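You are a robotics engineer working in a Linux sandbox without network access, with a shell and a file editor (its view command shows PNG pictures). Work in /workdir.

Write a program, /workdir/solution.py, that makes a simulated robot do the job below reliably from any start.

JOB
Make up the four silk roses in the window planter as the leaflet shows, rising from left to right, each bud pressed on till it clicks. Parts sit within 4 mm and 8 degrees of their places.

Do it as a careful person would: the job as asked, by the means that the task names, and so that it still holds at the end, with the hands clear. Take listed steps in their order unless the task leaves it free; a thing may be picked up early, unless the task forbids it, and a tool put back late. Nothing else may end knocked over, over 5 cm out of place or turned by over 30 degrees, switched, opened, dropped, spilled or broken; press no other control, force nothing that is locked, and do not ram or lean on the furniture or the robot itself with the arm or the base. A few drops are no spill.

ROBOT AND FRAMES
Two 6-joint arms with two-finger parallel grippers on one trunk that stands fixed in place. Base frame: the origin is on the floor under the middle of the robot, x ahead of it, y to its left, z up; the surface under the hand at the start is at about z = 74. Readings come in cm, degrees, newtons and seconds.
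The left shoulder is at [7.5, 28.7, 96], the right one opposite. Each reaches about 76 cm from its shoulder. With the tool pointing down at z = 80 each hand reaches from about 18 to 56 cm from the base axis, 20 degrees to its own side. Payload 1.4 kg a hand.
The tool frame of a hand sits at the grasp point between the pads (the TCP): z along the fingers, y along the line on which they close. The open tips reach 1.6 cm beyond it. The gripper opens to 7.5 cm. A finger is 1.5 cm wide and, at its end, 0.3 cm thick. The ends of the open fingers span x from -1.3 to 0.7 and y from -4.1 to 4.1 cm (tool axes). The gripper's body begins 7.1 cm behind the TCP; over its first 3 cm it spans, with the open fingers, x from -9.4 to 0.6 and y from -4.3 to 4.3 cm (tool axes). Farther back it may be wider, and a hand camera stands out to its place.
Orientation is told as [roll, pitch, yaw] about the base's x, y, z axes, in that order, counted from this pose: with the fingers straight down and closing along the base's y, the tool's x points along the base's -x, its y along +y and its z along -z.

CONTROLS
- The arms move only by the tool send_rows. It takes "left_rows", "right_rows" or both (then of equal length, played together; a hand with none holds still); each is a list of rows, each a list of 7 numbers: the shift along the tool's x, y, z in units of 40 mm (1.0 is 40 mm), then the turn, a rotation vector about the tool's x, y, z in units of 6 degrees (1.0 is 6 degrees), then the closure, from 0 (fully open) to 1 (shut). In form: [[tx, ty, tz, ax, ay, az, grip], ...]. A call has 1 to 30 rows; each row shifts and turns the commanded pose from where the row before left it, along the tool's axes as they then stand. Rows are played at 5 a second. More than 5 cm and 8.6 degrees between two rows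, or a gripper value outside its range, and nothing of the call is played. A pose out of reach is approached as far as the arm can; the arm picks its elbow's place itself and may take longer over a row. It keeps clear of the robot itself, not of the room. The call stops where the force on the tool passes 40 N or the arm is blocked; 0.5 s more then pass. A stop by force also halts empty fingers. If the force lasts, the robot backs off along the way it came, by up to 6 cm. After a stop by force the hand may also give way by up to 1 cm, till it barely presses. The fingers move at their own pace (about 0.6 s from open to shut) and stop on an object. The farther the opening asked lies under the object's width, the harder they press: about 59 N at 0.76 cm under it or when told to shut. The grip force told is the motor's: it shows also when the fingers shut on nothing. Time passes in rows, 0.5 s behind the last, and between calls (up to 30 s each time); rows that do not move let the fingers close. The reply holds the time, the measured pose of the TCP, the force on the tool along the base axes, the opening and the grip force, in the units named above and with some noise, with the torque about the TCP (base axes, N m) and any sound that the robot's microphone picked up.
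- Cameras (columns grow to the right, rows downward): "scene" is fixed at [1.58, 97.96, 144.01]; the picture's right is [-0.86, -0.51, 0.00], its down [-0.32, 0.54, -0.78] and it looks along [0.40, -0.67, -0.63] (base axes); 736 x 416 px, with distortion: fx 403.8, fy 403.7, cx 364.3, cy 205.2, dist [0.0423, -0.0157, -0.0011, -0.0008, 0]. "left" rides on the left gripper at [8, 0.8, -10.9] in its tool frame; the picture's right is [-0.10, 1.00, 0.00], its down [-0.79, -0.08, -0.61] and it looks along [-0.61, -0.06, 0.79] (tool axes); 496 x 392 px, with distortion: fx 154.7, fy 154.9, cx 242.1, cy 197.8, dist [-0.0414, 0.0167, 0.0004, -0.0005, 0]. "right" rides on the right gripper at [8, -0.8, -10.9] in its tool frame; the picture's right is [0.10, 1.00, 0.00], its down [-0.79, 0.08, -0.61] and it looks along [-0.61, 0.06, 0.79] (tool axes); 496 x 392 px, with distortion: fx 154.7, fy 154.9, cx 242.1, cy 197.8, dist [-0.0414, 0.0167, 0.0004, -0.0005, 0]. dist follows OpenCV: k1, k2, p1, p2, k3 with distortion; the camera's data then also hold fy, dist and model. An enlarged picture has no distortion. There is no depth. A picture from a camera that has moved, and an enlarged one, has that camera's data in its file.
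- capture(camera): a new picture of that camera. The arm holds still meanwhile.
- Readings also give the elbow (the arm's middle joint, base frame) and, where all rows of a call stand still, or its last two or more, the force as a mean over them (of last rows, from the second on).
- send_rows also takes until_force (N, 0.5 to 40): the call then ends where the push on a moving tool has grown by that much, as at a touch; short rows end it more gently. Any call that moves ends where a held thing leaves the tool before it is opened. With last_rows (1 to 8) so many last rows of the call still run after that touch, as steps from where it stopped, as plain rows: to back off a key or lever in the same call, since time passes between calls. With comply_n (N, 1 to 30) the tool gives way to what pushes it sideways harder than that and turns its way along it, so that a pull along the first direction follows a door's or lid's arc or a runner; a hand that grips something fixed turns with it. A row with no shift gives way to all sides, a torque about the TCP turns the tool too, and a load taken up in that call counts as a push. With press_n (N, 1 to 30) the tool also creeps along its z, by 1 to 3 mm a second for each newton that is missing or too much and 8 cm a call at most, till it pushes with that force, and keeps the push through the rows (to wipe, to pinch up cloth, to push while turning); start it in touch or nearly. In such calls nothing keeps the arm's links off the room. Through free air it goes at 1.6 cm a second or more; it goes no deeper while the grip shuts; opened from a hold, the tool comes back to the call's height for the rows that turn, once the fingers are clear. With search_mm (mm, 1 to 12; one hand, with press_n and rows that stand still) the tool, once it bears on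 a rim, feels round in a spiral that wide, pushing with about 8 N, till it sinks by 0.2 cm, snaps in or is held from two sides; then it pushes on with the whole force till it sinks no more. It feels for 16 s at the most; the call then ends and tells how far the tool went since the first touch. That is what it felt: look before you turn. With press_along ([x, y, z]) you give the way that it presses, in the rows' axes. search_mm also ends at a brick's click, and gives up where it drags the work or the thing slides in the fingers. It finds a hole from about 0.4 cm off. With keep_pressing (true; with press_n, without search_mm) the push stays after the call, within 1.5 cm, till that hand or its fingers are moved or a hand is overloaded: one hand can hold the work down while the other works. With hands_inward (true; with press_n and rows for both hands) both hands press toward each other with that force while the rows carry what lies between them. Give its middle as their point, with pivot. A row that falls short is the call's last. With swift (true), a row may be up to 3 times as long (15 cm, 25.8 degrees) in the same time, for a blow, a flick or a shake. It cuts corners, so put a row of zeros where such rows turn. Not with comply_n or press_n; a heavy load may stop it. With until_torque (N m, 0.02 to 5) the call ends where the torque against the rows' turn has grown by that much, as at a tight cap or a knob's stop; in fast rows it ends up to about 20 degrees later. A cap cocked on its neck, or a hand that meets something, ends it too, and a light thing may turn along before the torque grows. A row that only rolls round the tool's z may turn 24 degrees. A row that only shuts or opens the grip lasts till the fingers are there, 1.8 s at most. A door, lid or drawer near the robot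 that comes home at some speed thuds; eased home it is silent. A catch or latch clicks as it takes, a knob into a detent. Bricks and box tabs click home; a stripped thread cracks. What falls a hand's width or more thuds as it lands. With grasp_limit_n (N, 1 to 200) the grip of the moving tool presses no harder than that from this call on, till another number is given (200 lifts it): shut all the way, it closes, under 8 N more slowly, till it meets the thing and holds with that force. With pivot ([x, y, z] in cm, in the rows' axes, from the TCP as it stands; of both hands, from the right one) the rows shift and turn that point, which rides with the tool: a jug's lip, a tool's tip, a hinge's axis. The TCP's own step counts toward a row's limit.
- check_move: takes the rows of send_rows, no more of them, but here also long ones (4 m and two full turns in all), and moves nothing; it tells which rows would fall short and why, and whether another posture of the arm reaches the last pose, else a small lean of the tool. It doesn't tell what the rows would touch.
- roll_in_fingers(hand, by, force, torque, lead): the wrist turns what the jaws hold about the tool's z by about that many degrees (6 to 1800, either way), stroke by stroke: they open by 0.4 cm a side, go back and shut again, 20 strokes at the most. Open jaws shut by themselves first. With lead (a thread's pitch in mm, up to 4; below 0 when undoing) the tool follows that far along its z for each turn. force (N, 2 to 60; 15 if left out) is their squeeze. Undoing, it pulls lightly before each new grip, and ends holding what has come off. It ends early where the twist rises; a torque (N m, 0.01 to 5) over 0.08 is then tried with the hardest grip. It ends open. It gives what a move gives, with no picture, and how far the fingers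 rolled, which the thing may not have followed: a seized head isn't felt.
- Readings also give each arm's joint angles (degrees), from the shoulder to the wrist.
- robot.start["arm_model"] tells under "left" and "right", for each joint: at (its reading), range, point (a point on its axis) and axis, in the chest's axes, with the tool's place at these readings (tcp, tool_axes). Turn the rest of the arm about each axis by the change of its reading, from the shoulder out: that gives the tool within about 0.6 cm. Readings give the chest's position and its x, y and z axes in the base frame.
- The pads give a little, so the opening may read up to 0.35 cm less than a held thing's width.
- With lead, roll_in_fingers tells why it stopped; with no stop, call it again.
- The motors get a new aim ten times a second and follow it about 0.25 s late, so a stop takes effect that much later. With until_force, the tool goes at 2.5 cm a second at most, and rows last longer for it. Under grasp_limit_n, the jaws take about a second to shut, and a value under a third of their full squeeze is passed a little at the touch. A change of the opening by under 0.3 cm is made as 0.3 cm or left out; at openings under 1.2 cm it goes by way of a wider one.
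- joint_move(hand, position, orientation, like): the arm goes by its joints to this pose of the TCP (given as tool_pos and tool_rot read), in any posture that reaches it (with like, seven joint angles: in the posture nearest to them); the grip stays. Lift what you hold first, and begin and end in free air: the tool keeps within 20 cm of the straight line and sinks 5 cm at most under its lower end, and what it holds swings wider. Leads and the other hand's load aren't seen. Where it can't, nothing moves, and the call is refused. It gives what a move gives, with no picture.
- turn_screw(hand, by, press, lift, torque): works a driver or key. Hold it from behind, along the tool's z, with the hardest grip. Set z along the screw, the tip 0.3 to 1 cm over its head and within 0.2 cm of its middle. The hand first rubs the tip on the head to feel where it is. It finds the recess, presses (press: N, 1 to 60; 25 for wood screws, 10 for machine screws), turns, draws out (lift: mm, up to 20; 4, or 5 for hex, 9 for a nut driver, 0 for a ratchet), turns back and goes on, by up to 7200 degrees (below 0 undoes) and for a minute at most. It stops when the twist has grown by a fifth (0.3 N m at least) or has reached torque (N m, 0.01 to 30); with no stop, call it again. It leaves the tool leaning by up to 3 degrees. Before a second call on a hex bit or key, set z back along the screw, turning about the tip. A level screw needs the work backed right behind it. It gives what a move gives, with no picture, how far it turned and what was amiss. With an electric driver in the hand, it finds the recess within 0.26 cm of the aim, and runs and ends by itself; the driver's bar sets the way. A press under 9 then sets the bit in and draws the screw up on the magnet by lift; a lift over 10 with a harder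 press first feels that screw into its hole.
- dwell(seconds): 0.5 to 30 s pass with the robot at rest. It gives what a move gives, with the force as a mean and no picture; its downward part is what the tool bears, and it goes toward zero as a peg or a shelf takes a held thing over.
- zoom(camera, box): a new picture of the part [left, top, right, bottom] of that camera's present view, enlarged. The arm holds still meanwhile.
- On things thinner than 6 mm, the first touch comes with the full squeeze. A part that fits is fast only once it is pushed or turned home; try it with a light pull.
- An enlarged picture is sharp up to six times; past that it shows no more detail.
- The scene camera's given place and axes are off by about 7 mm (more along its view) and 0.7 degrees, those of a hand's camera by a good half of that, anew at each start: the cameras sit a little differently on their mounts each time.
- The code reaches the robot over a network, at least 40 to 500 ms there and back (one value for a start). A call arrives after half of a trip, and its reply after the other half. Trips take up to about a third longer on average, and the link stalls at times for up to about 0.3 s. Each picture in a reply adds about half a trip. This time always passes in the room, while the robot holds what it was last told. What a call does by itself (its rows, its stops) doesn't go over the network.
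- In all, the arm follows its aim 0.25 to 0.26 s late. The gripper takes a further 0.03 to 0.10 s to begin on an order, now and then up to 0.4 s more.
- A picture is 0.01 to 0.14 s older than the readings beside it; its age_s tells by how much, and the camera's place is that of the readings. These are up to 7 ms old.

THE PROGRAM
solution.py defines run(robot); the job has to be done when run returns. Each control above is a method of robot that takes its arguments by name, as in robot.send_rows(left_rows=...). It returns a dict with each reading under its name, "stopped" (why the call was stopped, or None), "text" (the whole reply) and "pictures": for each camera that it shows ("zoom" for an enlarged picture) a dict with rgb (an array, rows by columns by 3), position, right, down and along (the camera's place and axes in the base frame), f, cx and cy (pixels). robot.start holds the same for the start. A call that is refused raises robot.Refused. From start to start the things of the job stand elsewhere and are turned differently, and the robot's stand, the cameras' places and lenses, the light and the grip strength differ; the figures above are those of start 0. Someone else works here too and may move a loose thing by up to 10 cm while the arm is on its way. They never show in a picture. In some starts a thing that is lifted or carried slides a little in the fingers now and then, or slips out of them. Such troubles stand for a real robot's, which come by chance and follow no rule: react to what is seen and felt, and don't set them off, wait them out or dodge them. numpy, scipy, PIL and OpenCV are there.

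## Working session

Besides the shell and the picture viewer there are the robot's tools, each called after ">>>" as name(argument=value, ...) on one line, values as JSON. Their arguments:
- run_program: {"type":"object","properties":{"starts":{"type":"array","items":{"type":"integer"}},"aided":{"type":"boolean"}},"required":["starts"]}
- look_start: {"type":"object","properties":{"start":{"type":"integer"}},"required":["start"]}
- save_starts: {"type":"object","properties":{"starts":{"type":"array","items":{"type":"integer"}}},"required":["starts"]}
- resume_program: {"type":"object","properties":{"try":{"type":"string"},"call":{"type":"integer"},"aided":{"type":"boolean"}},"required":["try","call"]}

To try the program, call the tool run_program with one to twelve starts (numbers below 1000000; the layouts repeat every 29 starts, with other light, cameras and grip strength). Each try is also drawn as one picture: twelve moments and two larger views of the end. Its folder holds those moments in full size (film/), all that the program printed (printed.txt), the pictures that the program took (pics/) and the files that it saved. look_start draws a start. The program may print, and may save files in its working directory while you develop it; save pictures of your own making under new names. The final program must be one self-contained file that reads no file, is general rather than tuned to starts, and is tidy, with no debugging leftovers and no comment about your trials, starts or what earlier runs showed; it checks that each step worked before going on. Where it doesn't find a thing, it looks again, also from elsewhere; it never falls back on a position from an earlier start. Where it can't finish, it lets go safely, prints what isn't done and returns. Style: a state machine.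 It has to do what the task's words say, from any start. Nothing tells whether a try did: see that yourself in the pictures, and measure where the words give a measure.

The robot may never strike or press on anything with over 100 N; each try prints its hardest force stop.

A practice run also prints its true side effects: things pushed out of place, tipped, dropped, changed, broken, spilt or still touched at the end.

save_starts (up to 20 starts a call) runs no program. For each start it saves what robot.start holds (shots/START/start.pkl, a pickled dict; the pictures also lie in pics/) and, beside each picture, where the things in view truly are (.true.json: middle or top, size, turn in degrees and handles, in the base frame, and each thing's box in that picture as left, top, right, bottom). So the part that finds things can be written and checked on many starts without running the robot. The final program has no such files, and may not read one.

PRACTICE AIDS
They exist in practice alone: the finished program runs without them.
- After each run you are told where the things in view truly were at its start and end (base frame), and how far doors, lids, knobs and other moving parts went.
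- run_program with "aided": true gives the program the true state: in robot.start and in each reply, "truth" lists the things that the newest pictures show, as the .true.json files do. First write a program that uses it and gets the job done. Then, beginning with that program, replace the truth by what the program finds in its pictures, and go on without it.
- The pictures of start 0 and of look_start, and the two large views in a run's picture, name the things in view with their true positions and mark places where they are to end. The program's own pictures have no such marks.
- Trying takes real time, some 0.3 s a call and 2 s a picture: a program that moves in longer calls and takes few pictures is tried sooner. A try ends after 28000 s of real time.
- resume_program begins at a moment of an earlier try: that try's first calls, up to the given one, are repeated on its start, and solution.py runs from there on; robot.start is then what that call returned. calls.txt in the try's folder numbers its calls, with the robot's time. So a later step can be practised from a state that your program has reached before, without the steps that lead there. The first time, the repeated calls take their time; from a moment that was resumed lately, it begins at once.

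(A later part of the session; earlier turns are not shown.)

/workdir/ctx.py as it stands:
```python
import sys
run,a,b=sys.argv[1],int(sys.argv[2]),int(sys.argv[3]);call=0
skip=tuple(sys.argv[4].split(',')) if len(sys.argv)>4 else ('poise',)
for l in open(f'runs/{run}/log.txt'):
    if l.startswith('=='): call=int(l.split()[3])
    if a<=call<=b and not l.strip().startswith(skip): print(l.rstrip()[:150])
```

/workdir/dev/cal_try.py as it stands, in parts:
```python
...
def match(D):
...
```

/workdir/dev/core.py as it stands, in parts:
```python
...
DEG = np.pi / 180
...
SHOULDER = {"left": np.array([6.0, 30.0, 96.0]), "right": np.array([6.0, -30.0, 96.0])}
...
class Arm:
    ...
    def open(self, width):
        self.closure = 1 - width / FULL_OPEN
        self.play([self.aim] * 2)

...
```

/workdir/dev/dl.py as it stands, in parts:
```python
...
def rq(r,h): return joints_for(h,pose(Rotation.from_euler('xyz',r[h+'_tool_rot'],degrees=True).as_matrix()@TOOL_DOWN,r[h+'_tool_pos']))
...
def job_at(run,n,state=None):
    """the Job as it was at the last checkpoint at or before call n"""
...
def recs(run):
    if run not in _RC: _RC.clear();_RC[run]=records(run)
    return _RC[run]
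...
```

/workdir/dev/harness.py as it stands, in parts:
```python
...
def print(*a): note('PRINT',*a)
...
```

View /workdir/runs/031_start150/film.png

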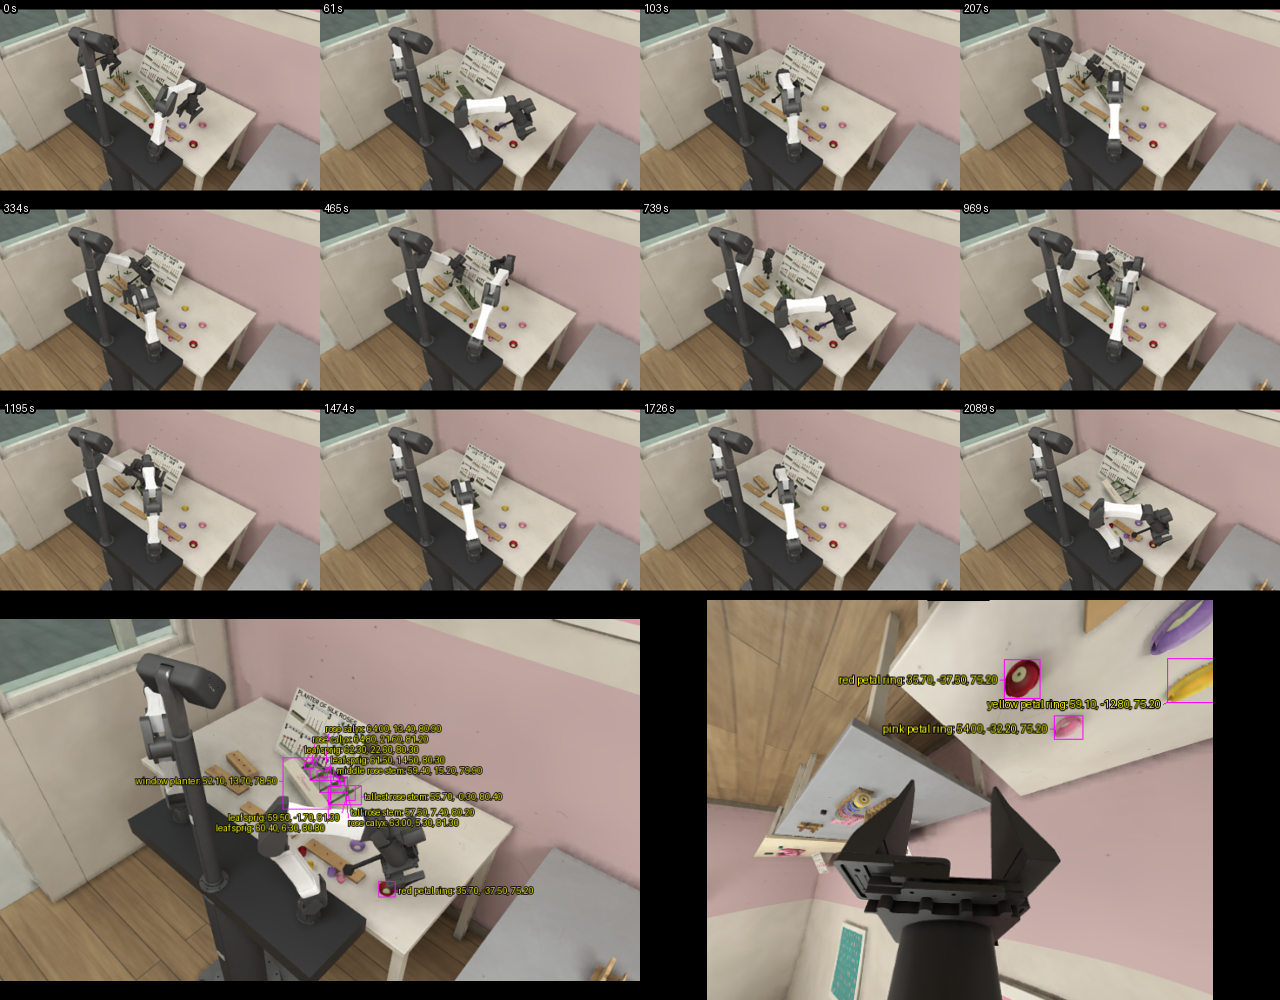

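```bash
cd /workdir; sed -n 1,14p runs/031_start150/log.txt | cut -c1-150; python ctx.py 031_start150 657 671 | cut -c1-150 | head -20;  python ctx.py 031_start150 792 902 | cut -c1-170; cd dev; python - <<'E'
from dl import *
R=recs('031_start150')
for k in range(284,292):
    name,kw,r=R[k]
    if name=='send_rows':
        s=[h for h in SHOULDER if h+'_rows' in kw][0];print(k+607,s,len(kw[s+'_rows']),r['time'],r[s+'_tool_pos'],r[s+'_tool_rot'],rq(r,s)/DEG,r[s+'_ft_force'],r.get('heard'))
    else: print(k+607,name,kw)
ims=[R[k][2]['pictures']['zoom']['rgb'][...,::-1] for k in [6]+[k for k in range(270,296) if R[k][0]=='zoom'][-5:]]
ims=[cv2.resize(i,(420,330)) for i in ims]
cv2.imwrite('/workdir/pics/m.png',np.vstack([np.hstack(ims[:3]),np.hstack(ims[3:])]))
E
```

```text
== THREAD call 607 t 1352 cpu 1 done 11
thread -0.70 [ 0.32 -0.2   0.83] [ 0.2 -0.1  3.3]
 tremble [-0.06 -0.13  0.03] [ 0.5 -0.2 -0.3]
thread -1.30 [-0.02 -0.06  0.06] [0.  0.  0.1]
thread -2.20 [-0.11 -0.14  0.14] [-0.4 -0.3  1.1]
thread -3.70 [-0.01 -0.18  0.26] [0.2 0.6 2.3]
 see <0.59 5.4/8.6 d0.14 #1> [ 0.   -0.02 -0.03]
 measure <0.59 5.4/8.6 d0.14 #2>
hold [ 0.27 -2.15  0.55] at [-0.22 -0.02  0.84] 3.32
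== RELEASE call 613 t 1365 cpu 2 done 11
== CHECK call 616 t 1370 cpu 2 done 11
 pair <0.12 1.1/8.1 d0.15 #3> <0.90 20.8/22.6 d0.12 #4> [0.09 0.52 1.25] [0.04 0.05 0.18] sight [13.75 -1.77 -3.35]
 see <0.20 2.0/9.1 d0.15 #5> [0.1  0.69 0.37]
sits None None
== CHOOSE call 657 t 1449 cpu 13 done 11
choose calyx [44.28  3.92 80.05] tilt 45.41 right 29.21
== PICK call 657 t 1449 cpu 19 done 11
planter there <0.77 3.0/3.4 d0.07 #22>
confirm <0.77 4.5/5.4 d0.17 #23> [-0.16  0.01 -0.02]
confirm <0.46 1.8/3.4 d0.17 #24> [-0.34  0.09 -0.03]
STOP time: 1488.1
left_tool_pos: [18.66, 52.27, 103.58]
left_tool_rot: [-0.2, -29.9, 60.5]
left_ft_force: [-0.4, -1.2, -0.3]
left_wrist_torque: [0.02, -0.02, 0.0]
left_gripper_width: 7.5
left_finger_force: 0.0
left_joint angles: [-60.5, -20.1, 0.0, 110.6, 59.7, 89.
PRINT pick: the right arm was stopped: stopped in row 6 (right hand): the force on the tool passed its limit at 41 N (the readings are from after the 
== RECOVER call 667 t 1488 cpu 20 done 11
planter there <0.00 0.0/0.0 d0.15 #25>
planter there <0.83 3.1/3.3 d0.07 #26>
== CHOOSE call 671 t 1490 cpu 20 done 11
choose calyx [43.79  4.02 80.  ] tilt 36.51 left 25.78
== CHOOSE call 792 t 1731 cpu 47 done 11
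choose calyx [44.35  3.89 79.88] tilt 49.72 right 43.09
== PICK call 792 t 1731 cpu 54 done 11
planter there <0.70 3.4/4.4 d0.06 #35>
confirm <0.25 0.2/0.4 d0.28 #36> [-0.03  0.02 -0.  ]
confirm <0.07 0.2/2.3 d0.20 #37> [0.24 0.38 0.02]
PRINT pick: the calyx is no longer where it was
== RECOVER call 800 t 1764 cpu 55 done 11
planter there <0.00 0.0/0.0 d0.15 #38>
planter there <0.59 4.5/7.1 d0.10 #39>
== SEARCH call 804 t 1767 cpu 55 done 11
viewpoint right 9.44 [ -5.   -14.29  20.58]
viewpoint left 9.74 [-9.91 13.79 19.22]
viewpoint right 10.51 [-12.32 -12.78  28.46]
viewpoint right 10.78 [-18.44  -2.28  17.88]
best calyx <0.19 0.0/0.0 2.7/7.7 2.4/6.6 0.0/6.1 0.0/5.6 d0.11 #40> [69.2  -1.43 76.04] 0.45
best calyx <0.16 0.0/6.5 0.8/5.6 1.5/10.4 1.5/6.6 2.0/5.6 d0.12 #41> [71.08 17.54 76.84] -2.97
best calyx <0.13 2.2/11.0 0.0/12.6 2.7/5.5 0.0/7.0 0.6/5.4 d0.13 #42> [69.38 -0.85 77.17] 1.35
best calyx <0.17 0.5/15.0 2.1/11.1 2.0/6.7 1.2/6.3 3.1/13.1 d0.08 #43> [70.25  7.38 75.98] -2.61
best calyx <0.13 1.7/6.5 0.0/10.8 1.8/6.1 0.0/6.6 1.3/6.8 d0.18 #44> [75.49 -0.78 73.85] -1.59
closer 1 [66.15 -1.15 81.  ]
viewpoint right 7.23 [-14.75  -9.05  14.14]
STOP time: 1944.1
left_tool_pos: [18.83, 52.52, 104.08]
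left_tool_rot: [-0.2, -30.8, 60.8]
left_ft_force: [0.4, 0.1, -0.4]
left_wrist_torque: [-0.03, 0.01, -0.03]
left_gripper_width: 7.5
left_finger_force: 0.0
left_joint angles: [-60.3, -20.1, 0.0, 109.8, 59.5, 90.
PRINT search: the right arm was stopped: stopped in row 18 (right hand): the arm was blocked (hand on something outside); the commanded pose is now th
== RECOVER call 898 t 1944 cpu 70 done 11
planter there <0.00 0.0/0.0 d0.15 #45>
planter there <0.00 0.0/10.5 d0.15 #46>
== SEARCH call 902 t 1947 cpu 70 done 11
viewpoint left 9.24 [-14.59  -1.61  27.14]
viewpoint left 10.00 [-11.72  17.37  24.06]
viewpoint left 11.12 [-18.51 -12.07  22.11]
viewpoint left 12.02 [-5.44 20.73 22.29]
planter <0.11 0.0/5.8 1.7/19.4 0.0/6.0 4.1/21.3 d0.39 #47> [33.1   0.25 74.15]
PRINT search: the planter doesn't show
891 zoom {'camera': 'right', 'box': [248, 10, 496, 206]}
892 right 19 1924.8 [45.25, -20.47, 75.71] [2.8, 1.4, 13.1] [12.56 53.54 78.84 49.05 -2.79 -0.54] [-4.8, 6.2, 20.6] None
893 zoom {'camera': 'right', 'box': [0, 10, 248, 206]}
894 zoom {'camera': 'right', 'box': [248, 10, 496, 206]}
895 right 20 1929.9 [37.04, -36.53, 78.08] [4.6, -1.0, 24.5] [ -9.7   33.33 109.58  38.85  -4.36 -34.31] [6.0, -0.2, -1.5] None
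896 zoom {'camera': 'right', 'box': [0, 10, 248, 206]}
897 zoom {'camera': 'right', 'box': [248, 10, 496, 206]}
898 right 20 1944.1 [45.91, -25.64, 76.28] [-2.9, 15.1, 33.4] [ 11.85  64.19  60.75  68.1    8.2  -20.99] [1.4, 0.0, 0.3] None
```

View /workdir/pics/m.png

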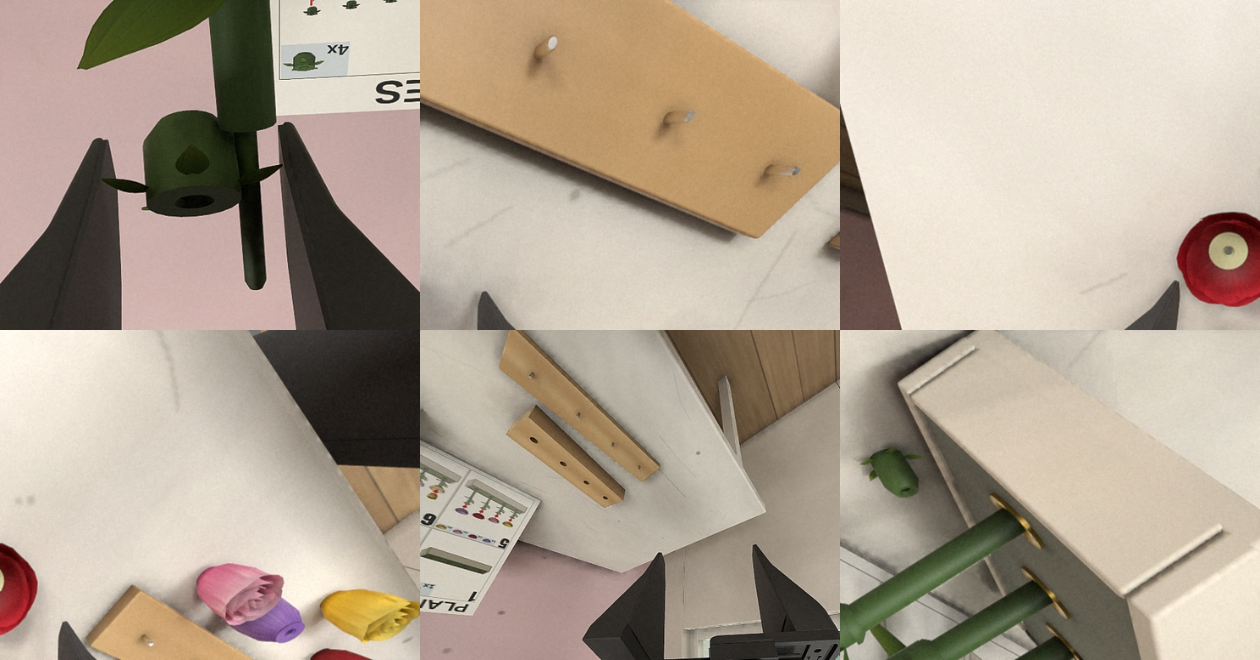

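```bash
cd /workdir/dev; python - <<'E'
from dl import *
import re,collections
run='031_start150';R=recs(run)
seen=collections.Counter()
for k,(name,kw,r) in enumerate(R):
    if name=='send_rows':
        for l in r['text'].splitlines():
            if not re.match(r'(time|left_|right_|chest|(left|right) joints allow|stops so far)',l): print(k+607,l[:330])
f=open(f'/workdir/runs/{run}/states.pkl','rb')
for n in (657,667,671,676,681,792,800,804,898):
    j=job_at(run,n);print(n,[(a.aim-a.q)/DEG for a in j.arms])
E
```

```text
667 stopped in row 6 (right hand): the force on the tool passed its limit at 41 N (the readings are from after the stop); the commanded pose is now the measured one
898 stopped in row 18 (right hand): the arm was blocked (hand on something outside); the commanded pose is now the measured one
657 [array([ 0.08,  0.89, -0.25,  0.05,  0.27,  0.3 ]), array([ 0.07, -0.57,  0.76, -0.69,  0.58,  0.47])]
667 [array([-0.32, -0.14, -0.13,  0.77,  0.09,  0.31]), array([0., 0., 0., 0., 0., 0.])]
671 [array([-0.33, -0.11, -0.15,  0.76,  0.09,  0.3 ]), array([ 0.  ,  0.03, -0.08,  0.62,  0.11, -0.05])]
676 [array([-1.07,  0.37, -0.39,  1.09, -0.33, -1.32]), array([-2.14, -6.21, -1.36,  3.97, -0.41, -0.53])]
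681 [array([-0.96, -1.12, -0.96,  2.34, -0.04, -1.15]), array([-2.15, -6.18, -1.41,  3.99, -0.41, -0.53])]
792 [array([-0.41, -0.13, -0.3 ,  0.75, -0.15, -0.07]), array([ 0.46, -2.41,  0.3 ,  1.8 ,  4.1 ,  0.43])]
800 [array([-0.44, -0.13, -0.25,  0.7 , -0.17, -0.09]), array([-0.33,  0.68,  0.44,  0.63, -5.72,  0.76])]
804 [array([-0.44, -0.14, -0.23,  0.68, -0.17, -0.09]), array([-0.04, -0.05,  0.07,  0.31, -2.15,  0.02])]
898 [array([-0.18, -0.2 , -0.12,  0.83, -0.29,  0.04]), array([0., 0., 0., 0., 0., 0.])]
```

```bash
cd /workdir && wc -l src/*.py && cat src/60_arm.py
```

```text
    23 src/00_head.py
   236 src/10_geom.py
   145 src/20_view.py
   272 src/25_shapes.py
   148 src/30_calib.py
   453 src/50_world.py
   162 src/60_arm.py
   296 src/70_plan.py
   527 src/80_job.py
  2262 total
# ---------------------------------------------------------------------------------------------
# Moving an arm
# ---------------------------------------------------------------------------------------------

class Trouble(Exception):
    """A step has not worked."""


TREMBLE = np.outer([0, 2.2, -2.0, 1.8, -1.6, 1.45, -1.3, 1.15, -1.0, 0.8, -0.6, 0], [1, 1, -1, 1, 1, 1])
STIFFNESS = np.array([80.0, 80.0, 80.0, 10.0, 10.0, 10.0])            # N m per radian
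MOST_GIVE = 22 * DEG                     # how far a joint's aim may lead it in a push
STROKE = np.r_[np.linspace(0.1, 1, 10), 1, 1, np.linspace(1, 0, 10)]
PICTURE, PICTURE_CENTRE, FOCAL_LENGTH = np.array([496, 392]), np.array([245, 197]), 153.0
WIDE_BOXES = ([0, 10, 248, 206], [248, 10, 496, 206])


def dead_band(side, q):
    """How far friction holds each joint back; it grows with the joint's load."""
    load = abs(gravity_torques(side, q))
    return np.minimum([0.2, 0.07, 0.05, 0.2, 0.3, 0.32] + load * [0, 0.076, 0.068, 0.3, 0.3, 0], 1.05) * DEG


def raised(tools, height):
    """The hand so far above these poses; close to the robot it also backs away from the deck."""
    away = np.clip(DECK.high[0] + 6.5 - tools[..., 0, 3:], 0, np.maximum(0.8 * (height - 1.2), 0))
    return shifted(tools, height * Z + away * X)


class Arm:
    """One arm, moved by the true poses of its hand. It leads its aim by what friction holds back."""

    def __init__(self, robot, side):
        self.robot, self.side, self.model = robot, side, ArmModel(side)
        self.other = None
        self.read(robot.start)
        self.goal = self.aim = self.q    # the joint readings that are wanted, and those that are commanded
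        self.closure = 1 - self.opening / FULL_OPEN
        self.part = self.hold = None     # what the hand holds, and its pose in the tool frame
        self.clicked = False
        self.crowded = False             # whether its last move was cut short by the other arm

    def read(self, reply):
        R = Rotation.from_euler("xyz", reply[f"{self.side}_tool_rot"], degrees=True).as_matrix() @ TOOL_DOWN
        self.q = joints_for(self.side, pose(R, reply[f"{self.side}_tool_pos"]))
        self.force = np.array(reply.get(f"{self.side}_mean force", reply[f"{self.side}_ft_force"]))  #DEV
        self.opening = reply[f"{self.side}_gripper_width"]

    @property
    def tool(self):
        return self.model.tool(self.q)

    @property
    def held(self):
        return self.tool @ self.hold

    def play(self, aims, **options):
        path = np.array([self.aim, *aims])
        steps = inverse(forward(self.side, path[:-1])) @ forward(self.side, path[1:])
        long = np.flatnonzero((norm(steps[:, :3, 3]) > 4.9) | (norm(rotvec(steps[:, :3, :3])) > 8.4 * DEG))
        aims = np.insert(path[1:], long, (path[long] + path[long + 1]) / 2, axis=0)
        for first in range(0, len(aims), 30):
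            poses = forward(self.side, np.array([self.aim, *aims[first:first + 30]]))
            steps = inverse(poses[:-1]) @ poses[1:]
            rows = np.c_[steps[:, :3, 3] / 4, rotvec(steps[:, :3, :3]) / (6 * DEG),
                         np.full(len(steps), np.clip(self.closure, 0, 1))]
            reply = self.robot.send_rows(**{f"{self.side}_rows": rows.tolist()}, **options)
            self.aim = aims[first + len(rows) - 1]
            self.read(reply)
            self.other.read(reply)
            self.clicked |= any(sound in str(reply.get("heard")) for sound in ("click", "snap"))
            self.crowded = "meet the other arm" in reply["text"]
            if reply["stopped"] or "out of reach" in reply["text"]:
                self.goal = self.aim = self.q
                raise Trouble(f"the {self.side} arm was stopped: {reply['stopped'] or 'out of reach'}")

    def follow(self, path, pace, settle=False):
        """Goes through joint readings at about pace (cm a row); with settle it ends in a fading tremble."""
        path = np.array([self.goal, *path])
        poses = forward(self.side, path)
        steps = inverse(poses[:-1]) @ poses[1:]
        turns = np.maximum(norm(rotvec(steps[:, :3, :3])), abs(np.diff(path, axis=0)).max(1))
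        way = np.r_[0, np.cumsum(np.maximum(norm(steps[:, :3, 3]), turns / (1.8 * DEG)) + 1e-9)]
        s = np.linspace(0, 1, int(way[-1] / pace) + 2)
        s = s - 0.3 * np.sin(2 * np.pi * s) / (2 * np.pi)
        rows = np.array([np.interp(s * way[-1], way, joint) for joint in path.T]).T
        leads = np.clip(np.diff(rows, axis=0) / (0.06 * DEG), -1, 1)
        bands, self.goal = dead_band(self.side, rows[1:]), path[-1]
        self.play([*rows[1:] + leads * bands, *(self.goal + TREMBLE * bands[-1] if settle else ())])

    def line(self, T, pace=1.0, settle=False):
        self.follow(self.model.joints(straight(self.model.tool(self.goal), T)), pace, settle)

    def poise(self, T, tolerance):
        """Brings the hand to T through free air. Trembling frees the joints, and so shows where the aim truly is."""
        for _ in range(3):
            self.line(T, settle=True)
            tip = self.hold[:3, 3] if self.part else np.zeros(3)
            note('poise', transform(self.tool - T, tip))  #DEV
            if norm(transform(self.tool - T, tip)) < tolerance:
                break
            self.goal = self.aim = self.aim + np.clip(0.7 * (self.q - self.aim), -3 * DEG, 3 * DEG)

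    def rise(self, start, height):
        """Goes up from the pose start by so much, or as far as it reaches."""
        tools = raised(start, np.arange(0.4, height + 0.4, 0.4)[:, None])
        if len(tools) and (reached := self.model.slack(tools) > DEG).any():
            self.follow(self.model.joints(tools[reached]), 1.0)

    def lower(self, T, settle=False):
        """Brings the held part gently toward T and returns how far above it the part stays."""
        self.line(T @ inverse(self.hold), 0.3, settle)
        return (self.held - T)[2, 3]

    def push(self, force):
        """Leads the aim beyond the goal and back, so far that the hand, held up there, pushes with this force (N)."""
        tips = transform(self.model.tool(self.goal + np.r_[np.zeros((1, 6)), 1e-4 * np.eye(6)]), self.hold[:3, 3])
        torques = (tips[1:] - tips[0]) / 1e-4 @ force / 100
        give = torques * (1 / STIFFNESS + self.model.errors[6:12])
        give *= MOST_GIVE / max(abs(give).max(), MOST_GIVE)
        give += np.tanh(torques / 0.2) * dead_band(self.side, self.goal) / 2
        self.play(self.goal + np.outer(STROKE, give))

    def relax(self):
        """Takes the aim back to where the hand is, so that it pushes on nothing."""
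        self.goal = self.q
        self.play(np.linspace(self.aim, self.goal, int(abs(self.goal - self.aim).max() / DEG) + 2)[1:])

    def grip(self, force):
        self.closure = 1.0
        self.play([self.aim] * 2, grasp_limit_n=force)

    def spans(self, part):
        """Whether the opening fits the part; a fallen one may be held where it is slimmer."""
        shape = part.shape
        least = shape.grip_width if part.T[2, 2] > 0.7 else 2 * shape.radius_at(min(shape.grip_heights))
        return max(least - 0.7, 0.15) < self.opening < shape.grip_width + 0.45

    def open(self, width):
        self.closure = 1 - width / FULL_OPEN
        self.play([self.aim] * 2)

    def loosen(self, width):
        """Opens from a hold. Fingers that spread against something would lift it, and so come back halfway."""
        held = self.opening
        self.open(width)
        if held + 0.3 < self.opening < width - 0.2:
            self.open((held + self.opening) / 2)

    def zoom(self, box):
        picture = self.robot.zoom(camera=self.side, box=[int(round(b)) for b in box])["pictures"]["zoom"]
        return View(self.model, picture, self.opening, (self.other.model, self.other.q, self.other.opening))

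    def look(self, points, margin):
        """An enlarged picture of the points and of so much around them."""
        local = transform(inverse(self.model.camera(self.q)), points)
        pixels = local[:, :2] / np.maximum(local[:, 2:], 1) * FOCAL_LENGTH + PICTURE_CENTRE
        needed = np.ptp(pixels, axis=0) + 2 * margin * FOCAL_LENGTH / max(local[:, 2].mean(), 1)
        size = PICTURE * np.clip((needed / PICTURE).max(), 1 / 6, 0.7)
        corner = np.clip((pixels.min(0) + pixels.max(0) - size) / 2, 0, PICTURE - size)
        return self.zoom([*corner, *corner + size])
```

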